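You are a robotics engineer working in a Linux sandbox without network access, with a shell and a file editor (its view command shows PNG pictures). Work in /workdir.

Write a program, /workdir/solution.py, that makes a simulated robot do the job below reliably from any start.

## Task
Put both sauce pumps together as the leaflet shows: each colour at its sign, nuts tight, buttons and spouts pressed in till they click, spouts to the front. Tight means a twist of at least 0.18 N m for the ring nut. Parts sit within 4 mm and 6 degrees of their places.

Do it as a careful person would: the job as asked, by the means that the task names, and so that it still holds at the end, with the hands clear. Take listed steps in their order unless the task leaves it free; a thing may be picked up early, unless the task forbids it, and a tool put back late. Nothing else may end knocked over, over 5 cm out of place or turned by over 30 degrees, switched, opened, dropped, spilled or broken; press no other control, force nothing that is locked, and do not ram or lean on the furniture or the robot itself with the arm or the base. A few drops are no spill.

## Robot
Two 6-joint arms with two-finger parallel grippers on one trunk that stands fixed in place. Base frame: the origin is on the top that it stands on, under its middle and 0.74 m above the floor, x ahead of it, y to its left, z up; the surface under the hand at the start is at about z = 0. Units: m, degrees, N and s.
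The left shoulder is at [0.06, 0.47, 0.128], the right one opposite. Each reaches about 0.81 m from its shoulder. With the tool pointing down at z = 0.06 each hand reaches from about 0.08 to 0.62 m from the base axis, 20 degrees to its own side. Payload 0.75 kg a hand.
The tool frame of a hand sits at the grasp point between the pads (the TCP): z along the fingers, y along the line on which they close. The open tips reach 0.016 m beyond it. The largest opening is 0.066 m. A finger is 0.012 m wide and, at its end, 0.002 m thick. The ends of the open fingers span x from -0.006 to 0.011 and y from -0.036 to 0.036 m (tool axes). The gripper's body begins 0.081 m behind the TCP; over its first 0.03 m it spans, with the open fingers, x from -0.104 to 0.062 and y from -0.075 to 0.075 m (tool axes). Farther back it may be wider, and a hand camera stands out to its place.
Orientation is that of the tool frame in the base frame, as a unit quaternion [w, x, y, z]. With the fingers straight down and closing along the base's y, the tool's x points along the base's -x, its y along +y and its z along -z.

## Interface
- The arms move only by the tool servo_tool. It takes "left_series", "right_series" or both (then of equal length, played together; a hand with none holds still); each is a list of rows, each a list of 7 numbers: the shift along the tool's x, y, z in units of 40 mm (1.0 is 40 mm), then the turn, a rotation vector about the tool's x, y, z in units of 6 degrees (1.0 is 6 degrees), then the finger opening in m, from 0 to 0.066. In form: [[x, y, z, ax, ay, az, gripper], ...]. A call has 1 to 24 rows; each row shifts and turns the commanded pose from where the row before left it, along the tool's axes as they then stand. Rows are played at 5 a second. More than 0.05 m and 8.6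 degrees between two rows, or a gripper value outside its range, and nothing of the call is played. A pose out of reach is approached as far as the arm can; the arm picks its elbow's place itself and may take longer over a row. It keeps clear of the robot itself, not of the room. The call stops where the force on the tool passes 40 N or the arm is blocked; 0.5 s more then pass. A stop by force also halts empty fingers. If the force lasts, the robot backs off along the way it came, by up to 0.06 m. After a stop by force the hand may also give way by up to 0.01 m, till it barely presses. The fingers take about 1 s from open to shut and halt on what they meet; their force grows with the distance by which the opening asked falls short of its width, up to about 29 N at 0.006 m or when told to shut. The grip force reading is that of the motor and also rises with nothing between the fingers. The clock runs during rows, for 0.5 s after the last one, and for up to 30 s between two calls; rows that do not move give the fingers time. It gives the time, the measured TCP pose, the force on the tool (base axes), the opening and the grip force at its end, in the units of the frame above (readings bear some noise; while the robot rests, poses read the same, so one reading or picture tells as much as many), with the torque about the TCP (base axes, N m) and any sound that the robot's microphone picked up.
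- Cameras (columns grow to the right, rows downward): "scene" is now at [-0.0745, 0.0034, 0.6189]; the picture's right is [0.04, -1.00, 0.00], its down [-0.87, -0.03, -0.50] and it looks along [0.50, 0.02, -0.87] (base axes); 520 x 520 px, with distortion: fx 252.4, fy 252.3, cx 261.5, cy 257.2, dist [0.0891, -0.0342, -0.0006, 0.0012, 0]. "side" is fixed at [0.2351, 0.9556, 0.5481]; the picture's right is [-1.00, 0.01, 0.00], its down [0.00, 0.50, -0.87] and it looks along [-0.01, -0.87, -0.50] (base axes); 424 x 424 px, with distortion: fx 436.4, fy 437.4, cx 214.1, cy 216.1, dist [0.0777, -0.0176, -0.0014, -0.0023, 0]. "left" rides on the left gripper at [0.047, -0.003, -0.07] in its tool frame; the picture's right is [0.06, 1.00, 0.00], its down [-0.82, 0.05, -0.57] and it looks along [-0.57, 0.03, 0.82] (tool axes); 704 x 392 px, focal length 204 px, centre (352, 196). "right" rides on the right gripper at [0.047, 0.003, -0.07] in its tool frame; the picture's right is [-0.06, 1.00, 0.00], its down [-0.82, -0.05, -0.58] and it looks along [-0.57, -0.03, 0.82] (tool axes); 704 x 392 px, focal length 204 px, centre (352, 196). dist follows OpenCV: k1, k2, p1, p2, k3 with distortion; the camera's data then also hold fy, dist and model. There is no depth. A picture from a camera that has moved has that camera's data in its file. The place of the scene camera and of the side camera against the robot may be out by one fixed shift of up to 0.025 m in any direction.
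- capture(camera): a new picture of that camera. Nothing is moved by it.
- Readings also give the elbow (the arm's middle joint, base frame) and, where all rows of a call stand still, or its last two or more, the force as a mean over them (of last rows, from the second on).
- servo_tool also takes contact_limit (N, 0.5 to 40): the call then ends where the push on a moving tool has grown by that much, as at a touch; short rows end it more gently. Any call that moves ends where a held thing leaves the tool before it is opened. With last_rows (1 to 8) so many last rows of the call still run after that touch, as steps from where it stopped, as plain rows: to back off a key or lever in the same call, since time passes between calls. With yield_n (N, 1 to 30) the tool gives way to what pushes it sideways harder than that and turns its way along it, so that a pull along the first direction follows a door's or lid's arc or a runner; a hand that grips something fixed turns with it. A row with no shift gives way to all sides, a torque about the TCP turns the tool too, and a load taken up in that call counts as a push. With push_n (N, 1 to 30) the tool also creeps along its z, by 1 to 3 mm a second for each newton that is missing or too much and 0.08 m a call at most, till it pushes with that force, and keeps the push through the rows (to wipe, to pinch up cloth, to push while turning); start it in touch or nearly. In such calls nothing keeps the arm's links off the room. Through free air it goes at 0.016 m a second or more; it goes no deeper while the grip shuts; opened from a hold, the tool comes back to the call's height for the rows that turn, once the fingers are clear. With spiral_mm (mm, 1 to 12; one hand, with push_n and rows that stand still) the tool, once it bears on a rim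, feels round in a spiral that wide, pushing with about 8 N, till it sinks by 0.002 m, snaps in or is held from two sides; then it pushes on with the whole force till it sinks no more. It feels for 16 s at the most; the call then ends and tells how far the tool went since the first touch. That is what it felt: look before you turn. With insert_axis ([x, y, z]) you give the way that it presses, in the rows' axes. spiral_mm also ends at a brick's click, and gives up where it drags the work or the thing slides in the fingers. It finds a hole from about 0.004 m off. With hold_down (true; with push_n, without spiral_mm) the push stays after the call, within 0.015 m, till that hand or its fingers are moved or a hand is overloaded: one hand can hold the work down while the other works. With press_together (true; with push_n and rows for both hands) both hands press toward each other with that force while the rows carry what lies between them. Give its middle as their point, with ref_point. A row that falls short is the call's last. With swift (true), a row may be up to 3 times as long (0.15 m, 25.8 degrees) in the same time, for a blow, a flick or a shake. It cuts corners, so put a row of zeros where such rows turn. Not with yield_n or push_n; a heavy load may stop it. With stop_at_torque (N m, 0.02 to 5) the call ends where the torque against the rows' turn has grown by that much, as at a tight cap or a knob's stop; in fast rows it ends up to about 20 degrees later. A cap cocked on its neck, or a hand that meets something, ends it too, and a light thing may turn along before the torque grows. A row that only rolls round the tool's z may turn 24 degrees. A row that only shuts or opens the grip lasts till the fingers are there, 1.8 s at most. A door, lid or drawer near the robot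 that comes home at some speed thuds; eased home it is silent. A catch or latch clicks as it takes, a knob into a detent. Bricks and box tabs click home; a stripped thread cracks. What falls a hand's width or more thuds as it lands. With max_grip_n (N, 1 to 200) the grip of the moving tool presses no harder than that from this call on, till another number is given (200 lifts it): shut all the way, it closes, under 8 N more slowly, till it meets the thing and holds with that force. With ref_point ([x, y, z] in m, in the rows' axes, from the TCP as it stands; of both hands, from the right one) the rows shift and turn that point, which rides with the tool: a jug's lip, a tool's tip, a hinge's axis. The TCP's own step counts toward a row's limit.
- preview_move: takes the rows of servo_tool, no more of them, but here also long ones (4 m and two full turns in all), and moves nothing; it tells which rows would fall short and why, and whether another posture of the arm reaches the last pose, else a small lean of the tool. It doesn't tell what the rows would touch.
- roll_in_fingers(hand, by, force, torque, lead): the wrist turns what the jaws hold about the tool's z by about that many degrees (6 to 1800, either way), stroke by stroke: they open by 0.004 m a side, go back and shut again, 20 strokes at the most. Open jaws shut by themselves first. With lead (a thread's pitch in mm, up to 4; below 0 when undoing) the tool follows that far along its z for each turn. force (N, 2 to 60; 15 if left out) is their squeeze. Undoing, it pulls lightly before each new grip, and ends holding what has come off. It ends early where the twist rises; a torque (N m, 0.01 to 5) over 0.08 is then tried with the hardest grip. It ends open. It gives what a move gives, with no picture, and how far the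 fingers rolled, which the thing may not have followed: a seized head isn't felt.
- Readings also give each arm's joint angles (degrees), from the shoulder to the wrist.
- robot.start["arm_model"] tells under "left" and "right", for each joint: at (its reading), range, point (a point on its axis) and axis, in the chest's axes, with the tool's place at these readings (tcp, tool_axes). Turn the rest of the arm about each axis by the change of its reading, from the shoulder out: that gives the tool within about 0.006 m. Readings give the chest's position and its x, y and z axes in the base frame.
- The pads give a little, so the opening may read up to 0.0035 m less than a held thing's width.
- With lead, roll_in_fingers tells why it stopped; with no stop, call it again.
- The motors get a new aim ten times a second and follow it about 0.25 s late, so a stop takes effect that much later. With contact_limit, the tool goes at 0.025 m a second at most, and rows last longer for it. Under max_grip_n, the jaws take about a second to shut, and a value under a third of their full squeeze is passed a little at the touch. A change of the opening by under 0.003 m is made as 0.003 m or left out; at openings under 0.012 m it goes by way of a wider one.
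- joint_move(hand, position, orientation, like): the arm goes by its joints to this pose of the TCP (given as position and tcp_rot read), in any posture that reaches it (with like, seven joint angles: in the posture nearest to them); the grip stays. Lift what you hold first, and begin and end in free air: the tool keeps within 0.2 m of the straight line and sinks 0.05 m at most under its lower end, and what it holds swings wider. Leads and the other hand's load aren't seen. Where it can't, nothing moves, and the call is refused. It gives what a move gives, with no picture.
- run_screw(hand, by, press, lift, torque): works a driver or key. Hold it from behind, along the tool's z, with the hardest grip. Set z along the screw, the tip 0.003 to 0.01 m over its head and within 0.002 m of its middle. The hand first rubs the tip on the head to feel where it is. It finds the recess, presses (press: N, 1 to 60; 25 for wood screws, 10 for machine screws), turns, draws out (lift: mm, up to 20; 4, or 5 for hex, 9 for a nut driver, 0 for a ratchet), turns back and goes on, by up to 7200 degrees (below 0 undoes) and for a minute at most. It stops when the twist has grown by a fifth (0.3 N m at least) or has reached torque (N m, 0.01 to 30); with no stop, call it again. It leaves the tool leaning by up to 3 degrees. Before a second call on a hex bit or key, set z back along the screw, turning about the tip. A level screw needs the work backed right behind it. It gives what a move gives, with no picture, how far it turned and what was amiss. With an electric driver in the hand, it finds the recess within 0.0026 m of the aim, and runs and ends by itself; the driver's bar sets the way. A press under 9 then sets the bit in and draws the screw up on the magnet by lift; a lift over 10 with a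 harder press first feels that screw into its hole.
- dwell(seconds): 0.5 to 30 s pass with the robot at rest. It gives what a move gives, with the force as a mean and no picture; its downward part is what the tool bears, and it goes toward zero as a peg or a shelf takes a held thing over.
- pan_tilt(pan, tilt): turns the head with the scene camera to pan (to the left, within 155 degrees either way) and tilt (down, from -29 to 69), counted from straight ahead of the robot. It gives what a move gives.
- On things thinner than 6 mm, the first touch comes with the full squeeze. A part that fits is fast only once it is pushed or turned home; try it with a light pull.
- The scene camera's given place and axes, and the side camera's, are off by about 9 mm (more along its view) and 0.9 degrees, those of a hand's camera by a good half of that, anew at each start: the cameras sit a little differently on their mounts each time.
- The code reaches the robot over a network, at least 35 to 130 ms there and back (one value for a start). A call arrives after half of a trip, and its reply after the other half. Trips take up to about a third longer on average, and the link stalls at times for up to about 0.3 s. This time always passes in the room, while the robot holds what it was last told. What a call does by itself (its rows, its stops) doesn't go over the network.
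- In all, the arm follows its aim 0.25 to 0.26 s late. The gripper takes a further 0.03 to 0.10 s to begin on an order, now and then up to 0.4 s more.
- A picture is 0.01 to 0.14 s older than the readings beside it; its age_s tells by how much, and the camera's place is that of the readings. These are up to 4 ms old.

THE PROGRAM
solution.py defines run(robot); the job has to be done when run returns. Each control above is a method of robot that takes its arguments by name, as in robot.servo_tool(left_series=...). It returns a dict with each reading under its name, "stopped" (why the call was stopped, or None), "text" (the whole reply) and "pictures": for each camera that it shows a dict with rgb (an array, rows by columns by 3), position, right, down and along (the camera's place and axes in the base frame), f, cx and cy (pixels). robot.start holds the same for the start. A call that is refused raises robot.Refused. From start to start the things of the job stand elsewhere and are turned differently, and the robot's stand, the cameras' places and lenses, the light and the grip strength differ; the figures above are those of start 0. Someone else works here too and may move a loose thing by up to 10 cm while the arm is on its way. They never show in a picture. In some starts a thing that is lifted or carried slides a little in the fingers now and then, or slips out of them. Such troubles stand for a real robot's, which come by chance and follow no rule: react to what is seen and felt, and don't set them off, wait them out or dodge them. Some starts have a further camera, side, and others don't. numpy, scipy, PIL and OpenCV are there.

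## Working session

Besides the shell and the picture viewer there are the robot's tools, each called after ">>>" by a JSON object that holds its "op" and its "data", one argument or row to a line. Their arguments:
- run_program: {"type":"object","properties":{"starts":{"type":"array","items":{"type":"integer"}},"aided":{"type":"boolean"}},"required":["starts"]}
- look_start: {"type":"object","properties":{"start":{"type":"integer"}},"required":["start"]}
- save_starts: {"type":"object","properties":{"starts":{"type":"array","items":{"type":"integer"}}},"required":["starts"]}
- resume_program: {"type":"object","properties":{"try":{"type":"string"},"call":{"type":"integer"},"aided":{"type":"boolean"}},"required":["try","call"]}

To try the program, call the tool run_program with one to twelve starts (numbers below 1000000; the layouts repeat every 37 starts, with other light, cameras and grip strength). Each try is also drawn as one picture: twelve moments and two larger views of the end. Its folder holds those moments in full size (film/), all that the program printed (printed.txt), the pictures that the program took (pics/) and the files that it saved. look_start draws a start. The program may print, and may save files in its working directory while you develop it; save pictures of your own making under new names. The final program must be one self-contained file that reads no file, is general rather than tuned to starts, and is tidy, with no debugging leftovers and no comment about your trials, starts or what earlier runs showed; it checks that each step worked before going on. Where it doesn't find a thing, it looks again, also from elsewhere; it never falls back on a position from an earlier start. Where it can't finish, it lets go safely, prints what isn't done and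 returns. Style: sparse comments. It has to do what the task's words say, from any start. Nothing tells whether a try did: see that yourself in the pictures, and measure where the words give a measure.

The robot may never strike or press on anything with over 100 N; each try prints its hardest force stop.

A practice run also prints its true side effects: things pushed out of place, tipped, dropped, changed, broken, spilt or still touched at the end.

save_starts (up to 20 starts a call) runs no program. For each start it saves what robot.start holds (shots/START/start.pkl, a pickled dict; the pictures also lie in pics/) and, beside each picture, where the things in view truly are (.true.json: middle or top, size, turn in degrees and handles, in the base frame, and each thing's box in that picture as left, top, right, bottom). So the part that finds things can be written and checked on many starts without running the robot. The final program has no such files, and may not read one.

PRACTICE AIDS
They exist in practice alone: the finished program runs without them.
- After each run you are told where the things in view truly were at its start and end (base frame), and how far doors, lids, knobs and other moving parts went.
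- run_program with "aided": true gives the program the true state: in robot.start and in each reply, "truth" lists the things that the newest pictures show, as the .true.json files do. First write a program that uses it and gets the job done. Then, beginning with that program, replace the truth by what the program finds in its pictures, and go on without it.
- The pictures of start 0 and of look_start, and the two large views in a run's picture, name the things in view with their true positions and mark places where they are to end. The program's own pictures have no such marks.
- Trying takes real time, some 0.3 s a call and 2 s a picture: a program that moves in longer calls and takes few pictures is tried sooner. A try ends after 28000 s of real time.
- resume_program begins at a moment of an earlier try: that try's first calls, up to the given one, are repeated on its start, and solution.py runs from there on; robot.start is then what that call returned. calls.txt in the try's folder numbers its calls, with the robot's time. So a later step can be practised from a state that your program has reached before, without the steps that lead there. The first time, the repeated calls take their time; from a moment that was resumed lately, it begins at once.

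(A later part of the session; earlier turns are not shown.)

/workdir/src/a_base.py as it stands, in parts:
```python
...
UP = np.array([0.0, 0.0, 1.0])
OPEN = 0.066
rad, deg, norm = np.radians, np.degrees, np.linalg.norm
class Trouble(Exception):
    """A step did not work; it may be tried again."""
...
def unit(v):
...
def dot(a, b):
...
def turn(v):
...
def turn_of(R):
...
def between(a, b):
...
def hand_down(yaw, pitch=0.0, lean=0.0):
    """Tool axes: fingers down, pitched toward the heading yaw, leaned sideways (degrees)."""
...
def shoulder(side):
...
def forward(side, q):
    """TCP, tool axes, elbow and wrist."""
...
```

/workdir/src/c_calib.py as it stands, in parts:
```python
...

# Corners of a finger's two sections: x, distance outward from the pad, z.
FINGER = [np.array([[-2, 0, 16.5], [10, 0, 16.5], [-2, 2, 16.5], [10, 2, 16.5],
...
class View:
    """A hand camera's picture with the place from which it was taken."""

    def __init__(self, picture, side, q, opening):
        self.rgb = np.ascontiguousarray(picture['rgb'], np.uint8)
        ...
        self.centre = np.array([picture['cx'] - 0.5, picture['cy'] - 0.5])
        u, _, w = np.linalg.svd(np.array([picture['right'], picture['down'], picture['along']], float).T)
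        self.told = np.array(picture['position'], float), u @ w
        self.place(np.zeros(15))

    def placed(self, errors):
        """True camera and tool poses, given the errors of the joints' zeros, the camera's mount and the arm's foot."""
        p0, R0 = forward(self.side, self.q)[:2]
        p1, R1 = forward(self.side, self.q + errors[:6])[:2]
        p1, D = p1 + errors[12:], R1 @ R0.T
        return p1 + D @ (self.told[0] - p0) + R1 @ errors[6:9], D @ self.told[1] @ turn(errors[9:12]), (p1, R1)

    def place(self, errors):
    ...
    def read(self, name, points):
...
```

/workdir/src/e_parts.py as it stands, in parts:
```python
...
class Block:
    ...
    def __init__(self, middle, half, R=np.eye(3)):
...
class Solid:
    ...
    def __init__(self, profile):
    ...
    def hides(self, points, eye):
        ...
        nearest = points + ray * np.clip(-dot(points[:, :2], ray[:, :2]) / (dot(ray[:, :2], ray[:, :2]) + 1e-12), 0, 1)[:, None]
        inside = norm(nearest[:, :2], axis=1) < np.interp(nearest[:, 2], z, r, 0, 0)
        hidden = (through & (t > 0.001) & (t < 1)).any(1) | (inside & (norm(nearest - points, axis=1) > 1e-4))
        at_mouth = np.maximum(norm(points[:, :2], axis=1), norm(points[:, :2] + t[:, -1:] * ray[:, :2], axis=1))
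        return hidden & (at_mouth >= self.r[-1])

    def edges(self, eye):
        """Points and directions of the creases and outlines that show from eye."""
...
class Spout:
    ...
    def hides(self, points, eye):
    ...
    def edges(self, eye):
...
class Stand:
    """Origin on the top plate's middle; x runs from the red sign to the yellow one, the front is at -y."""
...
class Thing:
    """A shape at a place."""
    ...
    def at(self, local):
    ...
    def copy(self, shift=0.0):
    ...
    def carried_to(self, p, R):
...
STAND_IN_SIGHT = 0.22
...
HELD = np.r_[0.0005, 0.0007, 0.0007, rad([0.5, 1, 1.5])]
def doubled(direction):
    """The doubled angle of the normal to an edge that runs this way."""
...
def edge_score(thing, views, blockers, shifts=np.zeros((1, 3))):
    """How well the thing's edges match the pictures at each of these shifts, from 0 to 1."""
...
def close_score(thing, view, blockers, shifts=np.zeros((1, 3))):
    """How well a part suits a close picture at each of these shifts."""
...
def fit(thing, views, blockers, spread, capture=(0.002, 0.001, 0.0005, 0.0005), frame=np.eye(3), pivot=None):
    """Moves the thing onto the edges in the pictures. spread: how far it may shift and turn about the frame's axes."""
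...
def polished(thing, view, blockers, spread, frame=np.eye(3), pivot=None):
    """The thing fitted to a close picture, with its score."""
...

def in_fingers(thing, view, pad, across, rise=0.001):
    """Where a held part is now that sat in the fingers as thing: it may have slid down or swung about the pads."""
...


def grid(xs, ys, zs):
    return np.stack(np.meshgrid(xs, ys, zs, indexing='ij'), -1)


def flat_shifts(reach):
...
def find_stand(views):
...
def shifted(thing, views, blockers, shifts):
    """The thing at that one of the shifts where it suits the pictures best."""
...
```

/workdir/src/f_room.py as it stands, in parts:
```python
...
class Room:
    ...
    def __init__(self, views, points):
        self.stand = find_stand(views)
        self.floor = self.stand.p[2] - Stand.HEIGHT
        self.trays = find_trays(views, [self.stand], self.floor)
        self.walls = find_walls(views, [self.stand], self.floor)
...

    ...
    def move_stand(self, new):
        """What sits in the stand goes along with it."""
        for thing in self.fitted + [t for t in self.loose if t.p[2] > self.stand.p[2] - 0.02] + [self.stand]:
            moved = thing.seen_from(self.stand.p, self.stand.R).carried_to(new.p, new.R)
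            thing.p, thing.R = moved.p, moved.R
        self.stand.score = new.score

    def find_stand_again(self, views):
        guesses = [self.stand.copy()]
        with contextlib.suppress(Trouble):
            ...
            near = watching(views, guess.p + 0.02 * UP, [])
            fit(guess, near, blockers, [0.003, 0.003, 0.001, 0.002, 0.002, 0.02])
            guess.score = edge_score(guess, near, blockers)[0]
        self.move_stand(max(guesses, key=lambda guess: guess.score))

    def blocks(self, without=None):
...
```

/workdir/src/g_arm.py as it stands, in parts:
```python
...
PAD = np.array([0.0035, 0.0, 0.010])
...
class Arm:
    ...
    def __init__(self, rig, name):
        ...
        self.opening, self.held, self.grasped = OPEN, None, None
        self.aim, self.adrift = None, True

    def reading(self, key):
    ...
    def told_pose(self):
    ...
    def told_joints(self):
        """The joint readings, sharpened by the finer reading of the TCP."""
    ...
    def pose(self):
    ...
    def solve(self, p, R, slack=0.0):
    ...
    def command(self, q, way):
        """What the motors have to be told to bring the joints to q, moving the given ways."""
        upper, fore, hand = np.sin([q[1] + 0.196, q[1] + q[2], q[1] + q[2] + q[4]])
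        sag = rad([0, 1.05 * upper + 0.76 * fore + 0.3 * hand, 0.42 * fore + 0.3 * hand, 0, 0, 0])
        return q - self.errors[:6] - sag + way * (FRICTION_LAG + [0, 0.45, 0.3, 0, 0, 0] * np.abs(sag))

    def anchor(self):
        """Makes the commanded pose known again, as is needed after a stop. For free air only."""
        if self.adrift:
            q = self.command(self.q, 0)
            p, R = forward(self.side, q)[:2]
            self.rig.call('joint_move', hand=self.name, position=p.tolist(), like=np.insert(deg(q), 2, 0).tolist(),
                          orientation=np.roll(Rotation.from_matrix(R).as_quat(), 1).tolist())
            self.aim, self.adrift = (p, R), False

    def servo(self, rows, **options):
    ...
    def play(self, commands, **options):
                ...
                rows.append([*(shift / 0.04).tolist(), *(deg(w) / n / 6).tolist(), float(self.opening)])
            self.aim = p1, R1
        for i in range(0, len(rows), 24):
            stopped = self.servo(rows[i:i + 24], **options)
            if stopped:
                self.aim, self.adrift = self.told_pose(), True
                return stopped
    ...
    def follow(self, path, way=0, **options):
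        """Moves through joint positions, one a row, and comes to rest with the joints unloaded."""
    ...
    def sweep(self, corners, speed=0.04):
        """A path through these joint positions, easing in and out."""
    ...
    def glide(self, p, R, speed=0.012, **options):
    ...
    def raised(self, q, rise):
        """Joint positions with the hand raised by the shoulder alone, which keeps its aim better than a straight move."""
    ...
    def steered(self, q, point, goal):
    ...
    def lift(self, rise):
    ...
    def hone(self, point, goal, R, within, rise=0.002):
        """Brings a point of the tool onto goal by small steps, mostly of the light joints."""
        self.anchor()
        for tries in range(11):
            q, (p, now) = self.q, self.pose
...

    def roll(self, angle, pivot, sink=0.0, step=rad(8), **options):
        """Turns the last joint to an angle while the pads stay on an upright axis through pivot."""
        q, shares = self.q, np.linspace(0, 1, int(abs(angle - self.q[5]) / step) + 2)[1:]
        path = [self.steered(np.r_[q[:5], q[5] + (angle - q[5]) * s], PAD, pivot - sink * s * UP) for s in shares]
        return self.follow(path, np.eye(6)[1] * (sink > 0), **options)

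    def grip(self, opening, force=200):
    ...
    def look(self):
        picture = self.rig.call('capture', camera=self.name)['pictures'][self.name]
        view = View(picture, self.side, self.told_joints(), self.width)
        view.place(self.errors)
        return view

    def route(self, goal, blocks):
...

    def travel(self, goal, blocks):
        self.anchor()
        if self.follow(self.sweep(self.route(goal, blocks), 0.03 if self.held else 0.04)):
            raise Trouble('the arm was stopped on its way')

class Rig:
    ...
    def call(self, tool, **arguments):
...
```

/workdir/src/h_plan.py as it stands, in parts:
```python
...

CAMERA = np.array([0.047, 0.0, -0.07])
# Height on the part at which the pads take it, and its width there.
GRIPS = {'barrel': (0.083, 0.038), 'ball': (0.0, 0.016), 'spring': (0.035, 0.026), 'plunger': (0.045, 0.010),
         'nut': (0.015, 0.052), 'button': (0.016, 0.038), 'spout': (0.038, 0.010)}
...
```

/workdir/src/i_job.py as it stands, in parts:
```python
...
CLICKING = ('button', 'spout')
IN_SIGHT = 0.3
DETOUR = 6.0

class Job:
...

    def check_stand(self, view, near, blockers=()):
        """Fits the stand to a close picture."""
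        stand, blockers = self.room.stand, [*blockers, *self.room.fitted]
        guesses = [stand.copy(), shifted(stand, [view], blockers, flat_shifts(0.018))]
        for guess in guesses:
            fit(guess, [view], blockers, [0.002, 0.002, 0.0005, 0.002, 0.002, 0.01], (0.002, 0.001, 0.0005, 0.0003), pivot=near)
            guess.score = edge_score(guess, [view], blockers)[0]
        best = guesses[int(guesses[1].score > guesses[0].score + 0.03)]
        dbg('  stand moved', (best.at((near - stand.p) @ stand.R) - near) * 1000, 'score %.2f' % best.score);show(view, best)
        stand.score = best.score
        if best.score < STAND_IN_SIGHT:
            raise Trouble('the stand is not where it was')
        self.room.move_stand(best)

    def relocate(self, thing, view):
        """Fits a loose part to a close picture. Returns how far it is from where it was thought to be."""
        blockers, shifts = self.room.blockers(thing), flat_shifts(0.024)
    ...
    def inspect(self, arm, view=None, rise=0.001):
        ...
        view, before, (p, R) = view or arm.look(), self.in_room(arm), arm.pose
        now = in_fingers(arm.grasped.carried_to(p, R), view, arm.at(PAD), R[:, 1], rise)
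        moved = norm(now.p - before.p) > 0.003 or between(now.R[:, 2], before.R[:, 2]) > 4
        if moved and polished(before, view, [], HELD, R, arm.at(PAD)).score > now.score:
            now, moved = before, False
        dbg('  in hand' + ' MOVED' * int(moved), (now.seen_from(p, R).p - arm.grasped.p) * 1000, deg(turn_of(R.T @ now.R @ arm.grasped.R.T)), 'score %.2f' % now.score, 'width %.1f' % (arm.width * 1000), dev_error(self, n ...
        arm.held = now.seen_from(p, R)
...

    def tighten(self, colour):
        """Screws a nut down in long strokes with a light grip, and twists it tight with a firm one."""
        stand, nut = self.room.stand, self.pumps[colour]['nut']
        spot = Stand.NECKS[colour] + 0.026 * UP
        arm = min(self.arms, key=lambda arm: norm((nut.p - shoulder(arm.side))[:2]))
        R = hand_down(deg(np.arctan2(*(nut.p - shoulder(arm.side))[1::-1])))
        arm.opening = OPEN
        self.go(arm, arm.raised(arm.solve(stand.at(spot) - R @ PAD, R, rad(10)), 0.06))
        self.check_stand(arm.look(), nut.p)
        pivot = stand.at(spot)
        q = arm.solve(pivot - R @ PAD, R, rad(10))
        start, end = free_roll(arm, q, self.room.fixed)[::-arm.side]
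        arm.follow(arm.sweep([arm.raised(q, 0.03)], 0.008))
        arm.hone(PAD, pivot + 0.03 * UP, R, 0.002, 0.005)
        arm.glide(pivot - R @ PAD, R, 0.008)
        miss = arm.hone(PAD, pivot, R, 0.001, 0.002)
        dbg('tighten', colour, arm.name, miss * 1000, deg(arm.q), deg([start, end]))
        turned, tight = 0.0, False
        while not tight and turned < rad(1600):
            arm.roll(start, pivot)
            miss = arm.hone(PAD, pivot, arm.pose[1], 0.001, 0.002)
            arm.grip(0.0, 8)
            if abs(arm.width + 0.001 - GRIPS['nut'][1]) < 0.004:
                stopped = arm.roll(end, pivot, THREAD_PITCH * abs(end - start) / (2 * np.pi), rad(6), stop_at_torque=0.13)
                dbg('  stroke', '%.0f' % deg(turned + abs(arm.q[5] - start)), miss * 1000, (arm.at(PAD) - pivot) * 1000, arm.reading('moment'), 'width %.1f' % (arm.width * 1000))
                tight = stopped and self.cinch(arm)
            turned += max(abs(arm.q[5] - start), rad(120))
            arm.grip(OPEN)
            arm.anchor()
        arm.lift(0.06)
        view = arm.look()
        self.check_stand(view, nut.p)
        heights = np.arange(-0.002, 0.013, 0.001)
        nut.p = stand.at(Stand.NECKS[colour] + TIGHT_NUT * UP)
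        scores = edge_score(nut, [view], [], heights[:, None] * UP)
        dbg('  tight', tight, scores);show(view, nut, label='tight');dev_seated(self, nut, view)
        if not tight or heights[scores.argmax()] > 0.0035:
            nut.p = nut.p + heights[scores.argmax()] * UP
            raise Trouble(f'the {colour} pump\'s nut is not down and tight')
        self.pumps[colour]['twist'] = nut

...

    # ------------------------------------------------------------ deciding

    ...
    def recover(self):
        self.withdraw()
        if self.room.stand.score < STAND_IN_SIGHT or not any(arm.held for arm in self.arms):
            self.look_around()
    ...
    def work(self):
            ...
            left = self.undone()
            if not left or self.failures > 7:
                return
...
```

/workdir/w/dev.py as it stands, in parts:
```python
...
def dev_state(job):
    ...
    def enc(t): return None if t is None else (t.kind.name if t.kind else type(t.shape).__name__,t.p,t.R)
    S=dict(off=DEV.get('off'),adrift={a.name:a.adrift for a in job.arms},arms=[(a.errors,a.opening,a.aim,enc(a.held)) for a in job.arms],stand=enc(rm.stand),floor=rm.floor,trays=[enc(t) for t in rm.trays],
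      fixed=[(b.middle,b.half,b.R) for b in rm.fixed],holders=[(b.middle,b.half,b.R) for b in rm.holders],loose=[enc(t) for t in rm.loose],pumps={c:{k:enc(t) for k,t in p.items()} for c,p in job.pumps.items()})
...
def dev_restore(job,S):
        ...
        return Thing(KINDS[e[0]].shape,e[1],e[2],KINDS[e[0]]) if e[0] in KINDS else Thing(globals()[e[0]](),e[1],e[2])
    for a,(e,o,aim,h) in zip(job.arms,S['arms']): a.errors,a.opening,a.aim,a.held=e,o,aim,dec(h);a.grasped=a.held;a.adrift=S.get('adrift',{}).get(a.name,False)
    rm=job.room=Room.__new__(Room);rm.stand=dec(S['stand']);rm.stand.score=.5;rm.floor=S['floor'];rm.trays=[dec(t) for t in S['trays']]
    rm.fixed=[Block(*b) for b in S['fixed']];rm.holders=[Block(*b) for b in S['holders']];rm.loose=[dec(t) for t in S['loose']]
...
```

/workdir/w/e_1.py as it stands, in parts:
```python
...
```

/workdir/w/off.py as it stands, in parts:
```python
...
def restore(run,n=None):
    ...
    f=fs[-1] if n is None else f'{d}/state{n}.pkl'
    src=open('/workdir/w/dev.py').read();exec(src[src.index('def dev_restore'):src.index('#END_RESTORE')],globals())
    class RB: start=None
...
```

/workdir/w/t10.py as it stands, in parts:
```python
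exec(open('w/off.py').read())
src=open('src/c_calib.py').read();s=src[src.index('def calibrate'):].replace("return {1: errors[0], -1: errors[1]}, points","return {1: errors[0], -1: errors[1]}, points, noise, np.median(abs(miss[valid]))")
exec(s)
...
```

```bash
cd /workdir
python3 - <<'X'
import re
def sub(f,a,b,n=1):
    s=open(f).read();assert s.count(a)>=1,(f,a);open(f,'w').write(s.replace(a,b) if n==0 else s.replace(a,b,n))
f='src/c_calib.py'
sub(f,"""# Corners of a finger's""","""CAMERA = np.array([0.047, 0.0, -0.07])
CAMERA_AXES = {1: turn(rad([-28.1, -26.45, 83.65])), -1: turn(rad([-26.9, -28.55, 90.2]))}
# Corners of a finger's""")
sub(f,"""        u, _, w = np.linalg.svd(np.array([picture['right'], picture['down'], picture['along']], float).T)
        self.told = np.array(picture['position'], float), u @ w
        self.place(np.zeros(15))
""","""        self.place(errors)
""")
sub(f,"def __init__(self, picture, side, q, opening):","def __init__(self, picture, side, q, opening, errors):")
sub(f,"""        p0, R0 = forward(self.side, self.q)[:2]
        p1, R1 = forward(self.side, self.q + errors[:6])[:2]
        p1, D = p1 + errors[12:], R1 @ R0.T
        return p1 + D @ (self.told[0] - p0) + R1 @ errors[6:9], D @ self.told[1] @ turn(errors[9:12]), (p1, R1)
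""","""        p, R = forward(self.side, self.q + errors[:6])[:2]
        p, mount = p + errors[12:], CAMERA - [0, 0.003 * self.side, 0] + errors[6:9]
        return p + R @ mount, R @ CAMERA_AXES[self.side] @ turn(errors[9:12]), (p, R)
""")
sub('src/h_plan.py',"CAMERA = np.array([0.047, 0.0, -0.07])\n","")
f='src/g_arm.py'
sub(f,"""        view = View(picture, self.side, self.told_joints(), self.width)
        view.place(self.errors)
        return view
""","""        return View(picture, self.side, self.told_joints(), self.width, self.errors)
""")
sub(f,"1.05 * upper + 0.76 * fore + 0.3 * hand, 0.42","1.05 * upper + 0.76 * fore + 0.3 * hand - 0.15, 0.42")
sub(f,"""    def anchor(self):
        \"\"\"Makes the commanded pose known again, as is needed after a stop. For free air only.\"\"\"
        if self.adrift:
            q = self.command(self.q, 0)
            p, R = forward(self.side, q)[:2]
            self.rig.call('joint_move', hand=self.name, position=p.tolist(), like=np.insert(deg(q), 2, 0).tolist(),
                          orientation=np.roll(Rotation.from_matrix(R).as_quat(), 1).tolist())
            self.aim, self.adrift = (p, R), False
""","""    def anchor(self):
        \"\"\"Makes the commanded pose known again, as is needed after a stop or after many rows. For free air only.\"\"\"
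        q = self.command(self.q, 0)
        p, R = forward(self.side, q)[:2]
        self.rig.call('joint_move', hand=self.name, position=p.tolist(), like=np.insert(deg(q), 2, 0).tolist(),
                      orientation=np.roll(Rotation.from_matrix(R).as_quat(), 1).tolist())
        self.aim, self.rows = (p, R), 0
""")
sub(f,"self.aim, self.adrift = None, True","self.aim, self.rows = None, 0")
sub(f,"""            self.aim = p1, R1
        for i""","""            self.aim = p1, R1
        self.rows += len(rows)
        for i""")
sub(f,"self.aim, self.adrift = self.told_pose(), True","self.aim, self.rows = self.told_pose(), np.inf")
sub(f,"""        self.anchor()
        for tries in range(11):""","""        if self.rows == np.inf:
            self.anchor()
        for tries in range(11):""")
sub(f,"""    def travel(self, goal, blocks):
        self.anchor()
""","""    def travel(self, goal, blocks):
        if self.rows > 100:
            self.anchor()
""")
sub(f,"""    def roll(self, angle, pivot, sink=0.0, step=rad(8), **options):
        \"\"\"Turns the last joint to an angle while the pads stay on an upright axis through pivot.\"\"\"
        q, shares = self.q, np.linspace(0, 1, int(abs(angle - self.q[5]) / step) + 2)[1:]
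        path = [self.steered(np.r_[q[:5], q[5] + (angle - q[5]) * s], PAD, pivot - sink * s * UP) for s in shares]
        return self.follow(path, np.eye(6)[1] * (sink > 0), **options)
""","""    def roll(self, goal, pivot, sink=0.0, step=rad(8), **options):
        \"\"\"Turns the last joint as far as in goal while the pads stay on an upright axis through pivot.\"\"\"
        q, shares = self.q, np.linspace(0, 1, int(abs(goal - self.q)[5] / step) + 2)[1:]
        path = [self.steered(q + (goal - q) * s, PAD, pivot - sink * s * UP) for s in shares]
        return self.follow(path, np.eye(6)[1] * (sink > 0), **options)
""")
f='src/e_parts.py'
s=open(f).read();i=s.index('def in_fingers');j=s.index('def grid(')
s=s[:i]+'''def displaced(a, b):
    return norm(a.at(a.kind.core) - b.at(b.kind.core)) > 0.0045 or between(a.R[:, 2], b.R[:, 2]) > 4.5


def in_fingers(sat, view, pad, across, rise=0.001):
    """Where a held part is now that sat in the fingers in these ways: it may have slid down or swung about the pads."""
    down = unit(across * across[2] - UP)
    frame = np.c_[np.cross(across, down), across, down]
    shifts = grid([-0.001, 0, 0.001], [0], np.arange(-rise, 0.024, 0.001)).reshape(-1, 3)
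    guesses, per_metre, per_degree = [], *{'spring': (3, 0.012), 'spout': (8, 0.008)}.get(sat[0].kind.name, (2, 0.004))
    for angle in np.arange(-36, 37, 3):
        swung = sat[0].turned(turn(across * rad(angle)), pad)
        doubt = np.abs(shifts) @ [15, 0, per_metre] + per_degree * abs(angle)
        scores = close_score(swung, view, [], shifts @ frame.T) - doubt
        guesses.append((scores.max(), doubt[scores.argmax()], swung.copy(frame @ shifts[scores.argmax()])))
    stays = [polished(thing, view, [], HELD * [1, 1, 0.1, 1, 1, 1], frame, pad) for thing in sat]
    best = max(stays, key=lambda stay: stay.score)
    bar = best.score + 0.03
    for _, doubt, guess in sorted(guesses, key=lambda guess: -guess[0])[:3]:
        guess = polished(guess, view, [], HELD, frame, pad)
        if guess.score - doubt > bar and all(displaced(guess, stay) for stay in stays):
            best, bar = guess, guess.score - doubt
    return best


'''+s[j:];open(f,'w').write(s)
f='src/i_job.py'
sub(f,"""        now = in_fingers(arm.grasped.carried_to(p, R), view, arm.at(PAD), R[:, 1], rise)
        moved = norm(now.p - before.p) > 0.003 or between(now.R[:, 2], before.R[:, 2]) > 4
        if moved and polished(before, view, [], HELD, R, arm.at(PAD)).score > now.score:
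            now, moved = before, False
""","""        grasped = arm.grasped.carried_to(p, R)
        now = in_fingers([grasped] + [before] * int(displaced(before, grasped)), view, arm.at(PAD), R[:, 1], rise)
        moved = displaced(now, before)
""")
s=open(f).read();i=s.index('    def check_stand');j=s.index('    def relocate')
s=s[:i]+'''    def check_stand(self, view, near, blockers=()):
        """Fits the stand to a close picture, which also makes up for the arm's remaining error at this place."""
        room, stand = self.room, self.room.surveyed_stand
        blockers = [*blockers, *room.fitted]
        guesses = [stand.copy(), shifted(stand, [view], blockers, flat_shifts(0.012))]
        for guess in guesses:
            fit(guess, [view], blockers, [0.002, 0.002, 0.0005, 1e-5, 1e-5, 0.004], (0.002, 0.001, 0.0005, 0.0003), pivot=near)
            guess.score = edge_score(guess, [view], blockers)[0]
        best = guesses[int(guesses[1].score > guesses[0].score + 0.03)]
        dbg('  stand moved', (best.at((near - stand.p) @ stand.R) - near) * 1000, '%.1f' % deg(turn_of(best.R @ stand.R.T)[2]), 'score %.2f' % best.score);show(view, best)
        room.stand.score = best.score
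        if best.score < STAND_CLOSE_BY:
            raise Trouble('the stand is not where it was')
        room.move_stand(best)

'''+s[j:]
s=s.replace("IN_SIGHT = 0.3\n","IN_SIGHT, STAND_CLOSE_BY = 0.3, 0.33\n").replace("self.room.stand.score < STAND_IN_SIGHT","self.room.stand.score < STAND_CLOSE_BY")
i=s.index('    def tighten');j=s.index('    # ------------------------------------------------------------ deciding')
s=s[:i]+'''    def tighten(self, colour):
        """Screws a nut down in long strokes with a light grip, and twists it tight with a firm one."""
        stand, nut = self.room.stand, self.pumps[colour]['nut']
        spot = Stand.NECKS[colour] + 0.026 * UP
        arm = min(self.arms, key=lambda arm: norm((nut.p - shoulder(arm.side))[:2]))
        R = hand_down(deg(np.arctan2(*(nut.p - shoulder(arm.side))[1::-1])))
        arm.opening = OPEN
        self.go(arm, arm.raised(arm.solve(stand.at(spot) - R @ PAD, R, rad(10)), 0.06))
        self.check_stand(arm.look(), nut.p)
        pivot = stand.at(spot)
        q = arm.solve(pivot - R @ PAD, R, rad(10))
        start, end = free_roll(arm, q, self.room.fixed)[::-arm.side]
        arm.follow(arm.sweep([arm.raised(q, 0.03)], 0.008))
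        arm.hone(PAD, pivot + 0.03 * UP, R, 0.002, 0.005)
        arm.glide(pivot - R @ PAD, R, 0.008)
        dbg('tighten', colour, arm.name, (arm.at(PAD) - pivot) * 1000, deg(arm.q), deg([start, end]))
        if norm(arm.at(PAD) - pivot) > 0.009:
            raise Trouble('the fingers do not come down beside the nut')
        turned, tight = 0.0, False
        while not tight and turned < rad(1600):
            arm.roll(np.r_[q[:5], start], pivot)
            miss = arm.hone(PAD, pivot, arm.pose[1], 0.001, 0.002)
            arm.grip(0.0, 8)
            if self.has_nut(arm):
                pitch = THREAD_PITCH * abs(end - start) / (2 * np.pi)
                stopped = arm.roll(np.r_[arm.q[:5], end], pivot, pitch, rad(6), stop_at_torque=0.13)
                dbg('  stroke', '%.0f' % deg(turned + abs(arm.q[5] - start)), miss * 1000, (arm.at(PAD) - pivot) * 1000, arm.reading('moment'), 'width %.1f tilt %.1f' % (arm.width * 1000, between(arm.pose[1][:, 2], -UP)))
                tight = stopped and self.cinch(arm)
            turned += max(abs(arm.q[5] - start), rad(120))
            arm.grip(OPEN)
            arm.anchor()
        arm.lift(0.06)
        view = arm.look()
        self.check_stand(view, nut.p)
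        heights = np.arange(-0.002, 0.013, 0.001)
        nut.p = stand.at(Stand.NECKS[colour] + TIGHT_NUT * UP)
        scores = edge_score(nut, [view], [], heights[:, None] * UP)
        dbg('  tight', tight, scores);show(view, nut, label='tight');dev_seated(self, nut, view)
        if not tight or heights[scores.argmax()] > 0.0035:
            nut.p = nut.p + heights[scores.argmax()] * UP
            raise Trouble(f'the {colour} pump\\'s nut is not down and tight')
        self.pumps[colour]['twist'] = nut

    def has_nut(self, arm):
        return abs(arm.width + 0.001 - GRIPS['nut'][1]) < 0.004

    def cinch(self, arm):
        """Twists on with a firm grip. Returns whether the nut is tight."""
        if self.has_nut(arm):
            arm.grip(0.0)
        for _ in range(12):
            if not self.has_nut(arm) or arm.servo([[0, 0, 0, 0, 0, 0.2, 0.0]]):
                break
            dbg('    cinch %.1f %.2f' % (deg(arm.q[5]), arm.reading('moment')[2]))
            if arm.reading('moment')[2] > TIGHT_TWIST:
                arm.servo([[0, 0, 0, 0, 0, -0.3, 0.0]])
                return True
        return False

'''+s[j:]
open(f,'w').write(s)
f='src/f_room.py'
sub(f,"""        self.floor = self.stand.p[2] - Stand.HEIGHT
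""","""        self.surveyed_stand, self.floor = self.stand.copy(), self.stand.p[2] - Stand.HEIGHT
""")
sub(f,"guesses = [self.stand.copy()]","guesses = [self.surveyed_stand.copy()]")
sub(f,"""        self.move_stand(max(guesses, key=lambda guess: guess.score))
""","""        self.surveyed_stand = max(guesses, key=lambda guess: guess.score)
        self.move_stand(self.surveyed_stand)
""")
sub(f,"[0.003, 0.003, 0.001, 0.002, 0.002, 0.02])","[0.003, 0.003, 0.001, 1e-5, 1e-5, 0.02])")
f='w/dev.py'
sub(f,"adrift={a.name:a.adrift for a in job.arms},","rows={a.name:a.rows for a in job.arms},stand0=enc(rm.surveyed_stand),")
sub(f,"a.adrift=S.get('adrift',{}).get(a.name,False)","a.rows=S.get('rows',{}).get(a.name,0)")
sub(f,"rm.stand.score=.5;","rm.stand.score=.5;rm.surveyed_stand=dec(S.get('stand0',S['stand']));")
X
rm -f runs/*/cal.pkl
cat > w/t16.py <<'X'
exec(open('w/off.py').read())
job=restore('024_start0',601);D,V=load('024_start0');b=74
S0=pickle.load(open('runs/023_start0/state74.pkl','rb'));job.room.surveyed_stand=Thing(Stand(),*S0['stand'][1:]);print(deg(turn_of(job.room.surveyed_stand.R)),deg(turn_of(job.room.stand.R)))
for v in V:
    if v.call+b in (416,419,511,585,601,603):
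        job.check_stand(v,job.room.stand.at(Stand.NECKS['yellow' if v.call+b in(416,603) else 'red']))
W=[v for v in V if 727<v.call+b<=795]
try: s=find_stand(W);print(s.p,deg(turn_of(s.R)),s.score)
except Trouble as t: print(t)
job.room.find_stand_again(W);s=job.room.stand;print(s.p,deg(turn_of(s.R)),s.score)
print([t for c in D['calls'][700:720] if c[2].get('truth') for t in c[2]['truth'] if t['name']=='sauce stand'][-1])
X
export OMP_NUM_THREADS=1; python3 w/t16.py
```

```text
[ 0.2   0.31 -9.92] [ 0.14  0.49 -9.72]
  stand moved [ 0.17 -0.12 -0.04] 0.1 score 0.44
  stand moved [-0.02  0.65  0.02] 0.1 score 0.47
  stand moved [ 0.57  2.38 -0.01] -0.3 score 0.41
  stand moved [-0.06  1.5  -0.16] -0.1 score 0.38
  stand moved [0. 0. 0.] 0.0 score 0.02Traceback (most recent call last):
  File "/workdir/w/t16.py", line 6, in <module>
    job.check_stand(v,job.room.stand.at(Stand.NECKS['yellow' if v.call+b in(416,603) else 'red']))
    ~~~~~~~~~~~~~~~^^^^^^^^^^^^^^^^^^^^^^^^^^^^^^^^^^^^^^^^^^^^^^^^^^^^^^^^^^^^^^^^^^^^^^^^^^^^^^^
  File "/workdir/src/i_job.py", line 71, in check_stand
    raise Trouble('the stand is not where it was')
Trouble: the stand is not where it was
```

```bash
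cd /workdir && cat > w/t17.py <<'X'
exec(open('w/off.py').read())
job=restore('024_start0',601);D,V=load('024_start0');b=74
S0=pickle.load(open('runs/023_start0/state74.pkl','rb'));st=Thing(Stand(),*S0['stand'][1:])
ims=[]
for v in V:
    if v.call+b in (511,585,601,603):
        P,_=st.edges(v,job.room.fitted);print(v.call+b,v.C,len(P),len(st.edges(v,[])[0]),[(t.kind.name,t.hides(st.edges(v,[])[0],v.C).sum()) for t in job.room.fitted])
        ims.append(draw(v,P))
mont(ims,'w/a.png',2,1)
X
export OMP_NUM_THREADS=1; python3 w/t17.py
```

```text
511 [ 0.15 -0.03  0.27] 158 333 [('barrel', np.int64(58)), ('ball', np.int64(0)), ('spring', np.int64(0)), ('red plunger', np.int64(14)), ('nut', np.int64(95)), ('barrel', np.int64(61)), ('ball', np.int64(0)), ('spring', np.int64(0)), ('yellow plunger', np.int64(12)), ('nut', np.int64(80))]
585 [0.12 0.09 0.28] 164 305 [('barrel', np.int64(79)), ('ball', np.int64(0)), ('spring', np.int64(0)), ('red plunger', np.int64(16)), ('nut', np.int64(117)), ('barrel', np.int64(9)), ('ball', np.int64(0)), ('spring', np.int64(0)), ('yellow plunger', np.int64(0)), ('nut', np.int64(24))]
601 [0.09 0.04 0.29] 219 407 [('barrel', np.int64(69)), ('ball', np.int64(0)), ('spring', np.int64(0)), ('red plunger', np.int64(12)), ('nut', np.int64(112)), ('barrel', np.int64(55)), ('ball', np.int64(0)), ('spring', np.int64(0)), ('yellow plunger', np.int64(12)), ('nut', np.int64(76))]
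603 [0.23 0.06 0.28] 191 333 [('barrel', np.int64(14)), ('ball', np.int64(0)), ('spring', np.int64(0)), ('red plunger', np.int64(0)), ('nut', np.int64(38)), ('barrel', np.int64(63)), ('ball', np.int64(0)), ('spring', np.int64(0)), ('yellow plunger', np.int64(15)), ('nut', np.int64(104))]
```

View /workdir/w/a.png

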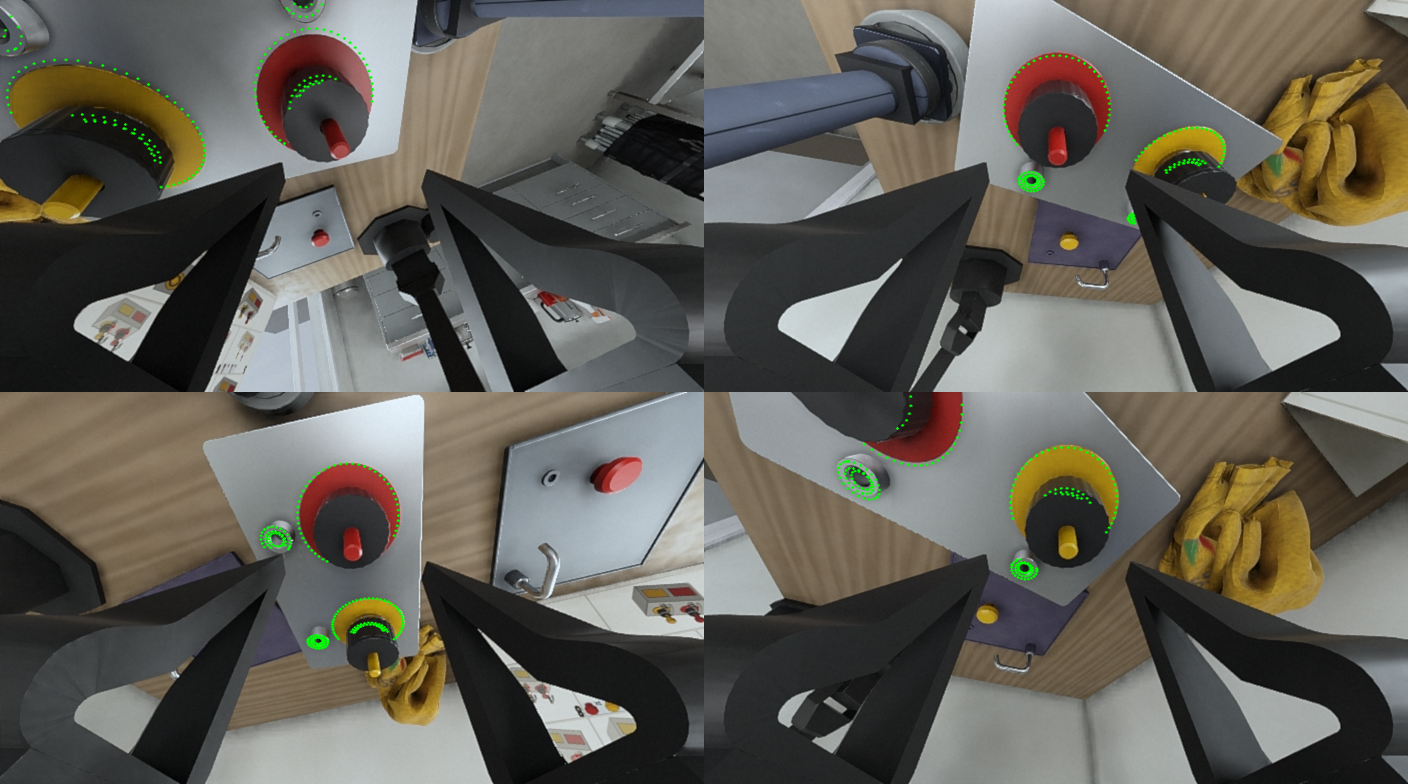

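```bash
cd /workdir && python3 - <<'X'
def sub(f,a,b):
    s=open(f).read();assert s.count(a)==1,(f,a);open(f,'w').write(s.replace(a,b))
sub('src/e_parts.py',"""        inside = norm(nearest[:, :2], axis=1) < np.interp(nearest[:, 2], z, r, 0, 0)
        hidden = (through & (t > 0.001) & (t < 1)).any(1) | (inside & (norm(nearest - points, axis=1) > 1e-4))
""","""        girth = np.minimum(*(np.interp(nearest[:, 2] + margin, z, r, 0, 0) for margin in (-0.0003, 0.0003)))
        hidden = (through & (t > 0.001) & (t < 1)).any(1) | (norm(nearest[:, :2], axis=1) < girth)
""")
X
sed -i 's/        job.check_stand(v,\(.*\))$/        with contextlib.suppress(Trouble): print(v.call+b,end="");job.check_stand(v,\1)/' w/t16.py;  export OMP_NUM_THREADS=1; python3 w/t16.py
```

```text
[ 0.2   0.31 -9.92] [ 0.14  0.49 -9.72]
416  stand moved [ 0.16 -0.12 -0.05] 0.1 score 0.56
419  stand moved [-0.02  0.65  0.03] 0.1 score 0.53
511  stand moved [ 0.58  2.38 -0.01] -0.3 score 0.52
585  stand moved [-0.07  1.49 -0.15] -0.0 score 0.39
601  stand moved [ 0. -0.  0.] 0.0 score 0.00
603  stand moved [-0.22  1.74  0.02] -0.0 score 0.42
[0.2  0.01 0.13] [ 0.2   0.45 -4.85] 0.5802102161992451
[0.2  0.01 0.13] [ 0.2   0.45 -5.08] 0.2560309650019276
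{'name': 'sauce stand', 'centre': [0.204, 0.012, 0.071], 'size': [0.254, 0.144, 0.141], 'yaw': -5.0, 'tilt': 0, 'foot_top_z': [0.0, 0.141]}
```

```bash
cd /workdir && cat > w/t17.py <<'X'
exec(open('w/off.py').read())
job=restore('024_start0',601);D,V=load('024_start0');b=74
S0=pickle.load(open('runs/023_start0/state74.pkl','rb'));st=Thing(Stand(),*S0['stand'][1:])
ims=[]
for v in V:
    if v.call+b in (585,601,603,416):
        P,al=st.edges(v,job.room.fitted);val=dot(v.read('lines',P),doubled(al));print(v.call+b,len(P),edge_score(st,[v],job.room.fitted),val.mean())
        g=st.copy();fit(g, [v], job.room.fitted, [0.002, 0.002, 0.0005, 1e-5, 1e-5, 0.004], (0.002, 0.001, 0.0005, 0.0003), pivot=st.at(Stand.NECKS['red']));print((g.p-st.p)*1000,edge_score(g,[v],job.room.fitted))
        ims.append(draw(v,g.edges(v,job.room.fitted)[0]))
mont(ims,'w/a.png',2,1)
X
export OMP_NUM_THREADS=1; python3 w/t17.py
```

```text
416 115 [0.54] 0.7297763025664993
[ 0.17 -0.24 -0.05] [0.56]
585 140 [0.48] 0.6149112094808881
[-0.22  1.34 -0.12] [0.57]
601 185 [0.46] 0.5594775729544894
[ 0.39  1.55 -0.03] [0.53]
603 165 [0.45] 0.5560456926592081
[-0.11  1.59  0.16] [0.58]
```

```bash
cd /workdir && python3 - <<'X'
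def sub(f,a,b):
    s=open(f).read();assert s.count(a)==1,(f,a);open(f,'w').write(s.replace(a,b))
sub('src/f_room.py',"self.stand.p[2] - 0.02] + [self.stand]:","self.stand.p[2] - 0.02]:")
sub('src/f_room.py',"        self.stand.score = new.score\n","        self.stand.p, self.stand.R, self.stand.score = new.p, new.R, new.score\n")
X
sed -i "s/^S0=/job.room.stand.R=Rotation.from_matrix(job.room.stand.R).as_matrix()\nS0=/" w/t16.py; export OMP_NUM_THREADS=1; python3 w/t16.py; sed -n 1,60p runs/024_start0/dbg.txt | cut -c1-150 | head -70
```

```text
[ 0.2   0.31 -9.92] [ 0.14  0.49 -9.72]
416  stand moved [ 0.16 -0.11 -0.05] 0.1 score 0.56
419  stand moved [-0.03  0.64 -0.  ] 0.1 score 0.56
511  stand moved [0.81 2.2  0.53] -0.3 score 0.61
585  stand moved [-0.19  1.4  -0.14] -0.1 score 0.57
601  stand moved [ 0.4   1.56 -0.02] -0.0 score 0.54
603  stand moved [-0.02  1.32  0.18] -0.2 score 0.58
[0.2  0.01 0.13] [ 0.2   0.45 -4.85] 0.5802102161992451
[0.2  0.01 0.13] [ 0.2   0.45 -5.04] 0.6576073867979636
{'name': 'sauce stand', 'centre': [0.204, 0.012, 0.071], 'size': [0.254, 0.144, 0.141], 'yaw': -5.0, 'tilt': 0, 'foot_top_z': [0.0, 0.141]}
[74] STEP barrel yellow 0.6 [0.6, 0.6, 0.4, 0.6]
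[74] take right barrel tilt 8 [ 0.42 -0.12 -0.  ] 
[76]   relocate [0.07 0.05 0.19] score 0.60
[80]   miss [-0.57 -0.24 -1.44] width 36.6 ERR -1,-1,-1 t0/0
[83]   in hand [0.2  0.02 0.03] [-0.02 -0.14 -0.03] score 0.49 width 36.6 ERR 0,-1,-1 t0/0
[85]   in hand MOVED [-0.15  0.12  3.53] [0.04 0.41 0.02] score 0.44 width 36.6 ERR 0,1,-4 t1/2
[85]   stand moved [-0.08 -0.01 -0.08] score 0.71
[87]   in hand [-0.54 -0.28  2.46] [0.08 0.16 0.05] score 0.43 width 36.6 ERR 1,0,-2 t2/3
[87]   stand moved [ 0.25 -0.05 -0.03] score 0.71
[88]   hone [ 0.49 -0.35 -0.95] lean 0.1
[89]   in hand [ 2.33 -0.08  3.01] [-0.18  1.9   0.1 ] score 0.44 width 36.6 ERR -0,-1,-3 t1/0
[91]   hone [ 0.29  0.23 -2.18] lean 1.3
[92]   in hand [-0.03 -0.23  3.43] [0.09 0.49 0.03] score 0.45 width 36.6 ERR 0,0,-3 t0/1
[96]   hone [ 0.24  0.63 -2.13] lean 0.7
[97]   in hand [-0.45 -0.38  3.38] [0.07 0.42 0.06] score 0.46 width 36.6 ERR 1,1,-3 t0/0
[99]   in hand MOVED [3.19 0.39 2.59] [-0.3   2.63  0.27] score 0.46 width 36.6 ERR -0,-1,-2 t4/2
[99]   sunk [-2.49 -3.42 -7.93] [ -5.5 -11.3  -8.5]
[100]   down [-1.69 -1.02  1.86] [-3.  -6.5 -2.5]
[105]   stand moved [ 0.22 -0.9  -0.25] score 0.72
[105]   seated barrel [0.45 0.45 0.44 0.43 0.4  0.37 0.33]
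[105]    T pump barrel [261.   4. 107.] tilt 0 dyaw 114 stand [199.  -1.  71.] -10.0
[105] STATE 105
[105] STEP barrel red 0.4 [0.4]
[105] take left barrel tilt 0 [0.35 0.35 0.  ] 
[108]   relocate [-0.19 -0.17  0.24] score 0.60
[112]   miss [ 0.82 -0.1   0.62] width 36.6 ERR -1,2,-2 t0/0
[115]   in hand [-0.08 -0.04 -0.47] [-0.12 -0.14  0.02] score 0.47 width 36.6 ERR -0,3,-2 t0/1
[117]   in hand MOVED [ 1.23 -0.03  2.7 ] [-0.04  0.59  0.01] score 0.48 width 36.0 ERR -1,3,-1 t2/2
[117]   stand moved [-0.32  1.99 -0.05] score 0.56
[119]   in hand [ 1.13 -0.02 -0.15] [0.07 0.74 0.02] score 0.46 width 36.0 ERR 1,1,3 t2/2
[119]   stand moved [ 0.11 -0.11  0.1 ] score 0.62
[121]   hone [0.32 0.1  1.89] lean 0.5
[122]   in hand [1.22 0.24 2.66] [-0.03  0.64  0.01] score 0.48 width 36.0 ERR -1,1,-1 t0/1
[124]   in hand [1.24 0.24 0.09] [ 0.06  0.76 -0.02] score 0.44 width 36.0 ERR 0,1,2 t1/3
[124]   sunk [ 0.57  0.53 -7.52] [-2.1  6.2 -7.4]
[125]   down [0.45 0.57 0.47] [ 0.6 -0.3  0. ]
[130]   stand moved [-0.08  0.48 -0.03] score 0.61
[130]   seated barrel [0.45 0.48 0.48 0.47 0.44 0.4  0.36]
[130]    T pump barrel [143.  24. 107.] tilt 0 dyaw 167 stand [199.  -1.  71.] -10.0
[130] STATE 130
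[130] STEP ball yellow 2.0 [1.4, 1.4, 2.0, 2.0]
[130] take left ball tilt 0 [0.29 0.44 0.02] 
[132]   relocate [-0.13  0.1  -0.01] score 0.38
[136]   miss [0.83 0.15 0.28] width 14.1 ERR 0,0,0 t0/1
[139]   stand moved [0.07 0.27 0.48] score 0.62
[140]   hone [-0.11 -0.06  1.7 ] lean 0.3
[141]   EXTRA {'heard': 'thud'}
[145]   stand moved [-0.04  0.11  0.09] score 0.65
[145]   seated ball [0. 0. 0. 0. 0. 0. 0.]
[145]    T valve ball [261.   4.  73.] tilt 103 dyaw -59 stand [199.  -1.  71.] -10.0
[145] STATE 145
[145] STEP ball red 1.4 [1.4]
[145] take right ball tilt 0 [ 0.42 -0.39  0.01] 
[148]   relocate [-1.33 -1.56  0.01] score 0.48
[153]   miss [-0.16 -0.19 -0.29] width 14.1 ERR 0,-4,-0 t0/6
[157]   stand moved [ 0.04 -1.76 -0.45] score 0.63
[158]   hone [-0.04 -0.1   1.39] lean 0.5
[159]   EXTRA {'heard': 'thud'}
[163]   stand moved [ 0.19 -1.09 -0.64] score 0.66
[163]   seated ball [0. 0. 0. 0. 0. 0. 0.]
```

```bash
cd /workdir && sed -i 's/self.failures > 7/self.failures > 3/' src/i_job.py && bash w/build.sh w/e_1.py
```

```text
(no output)
```

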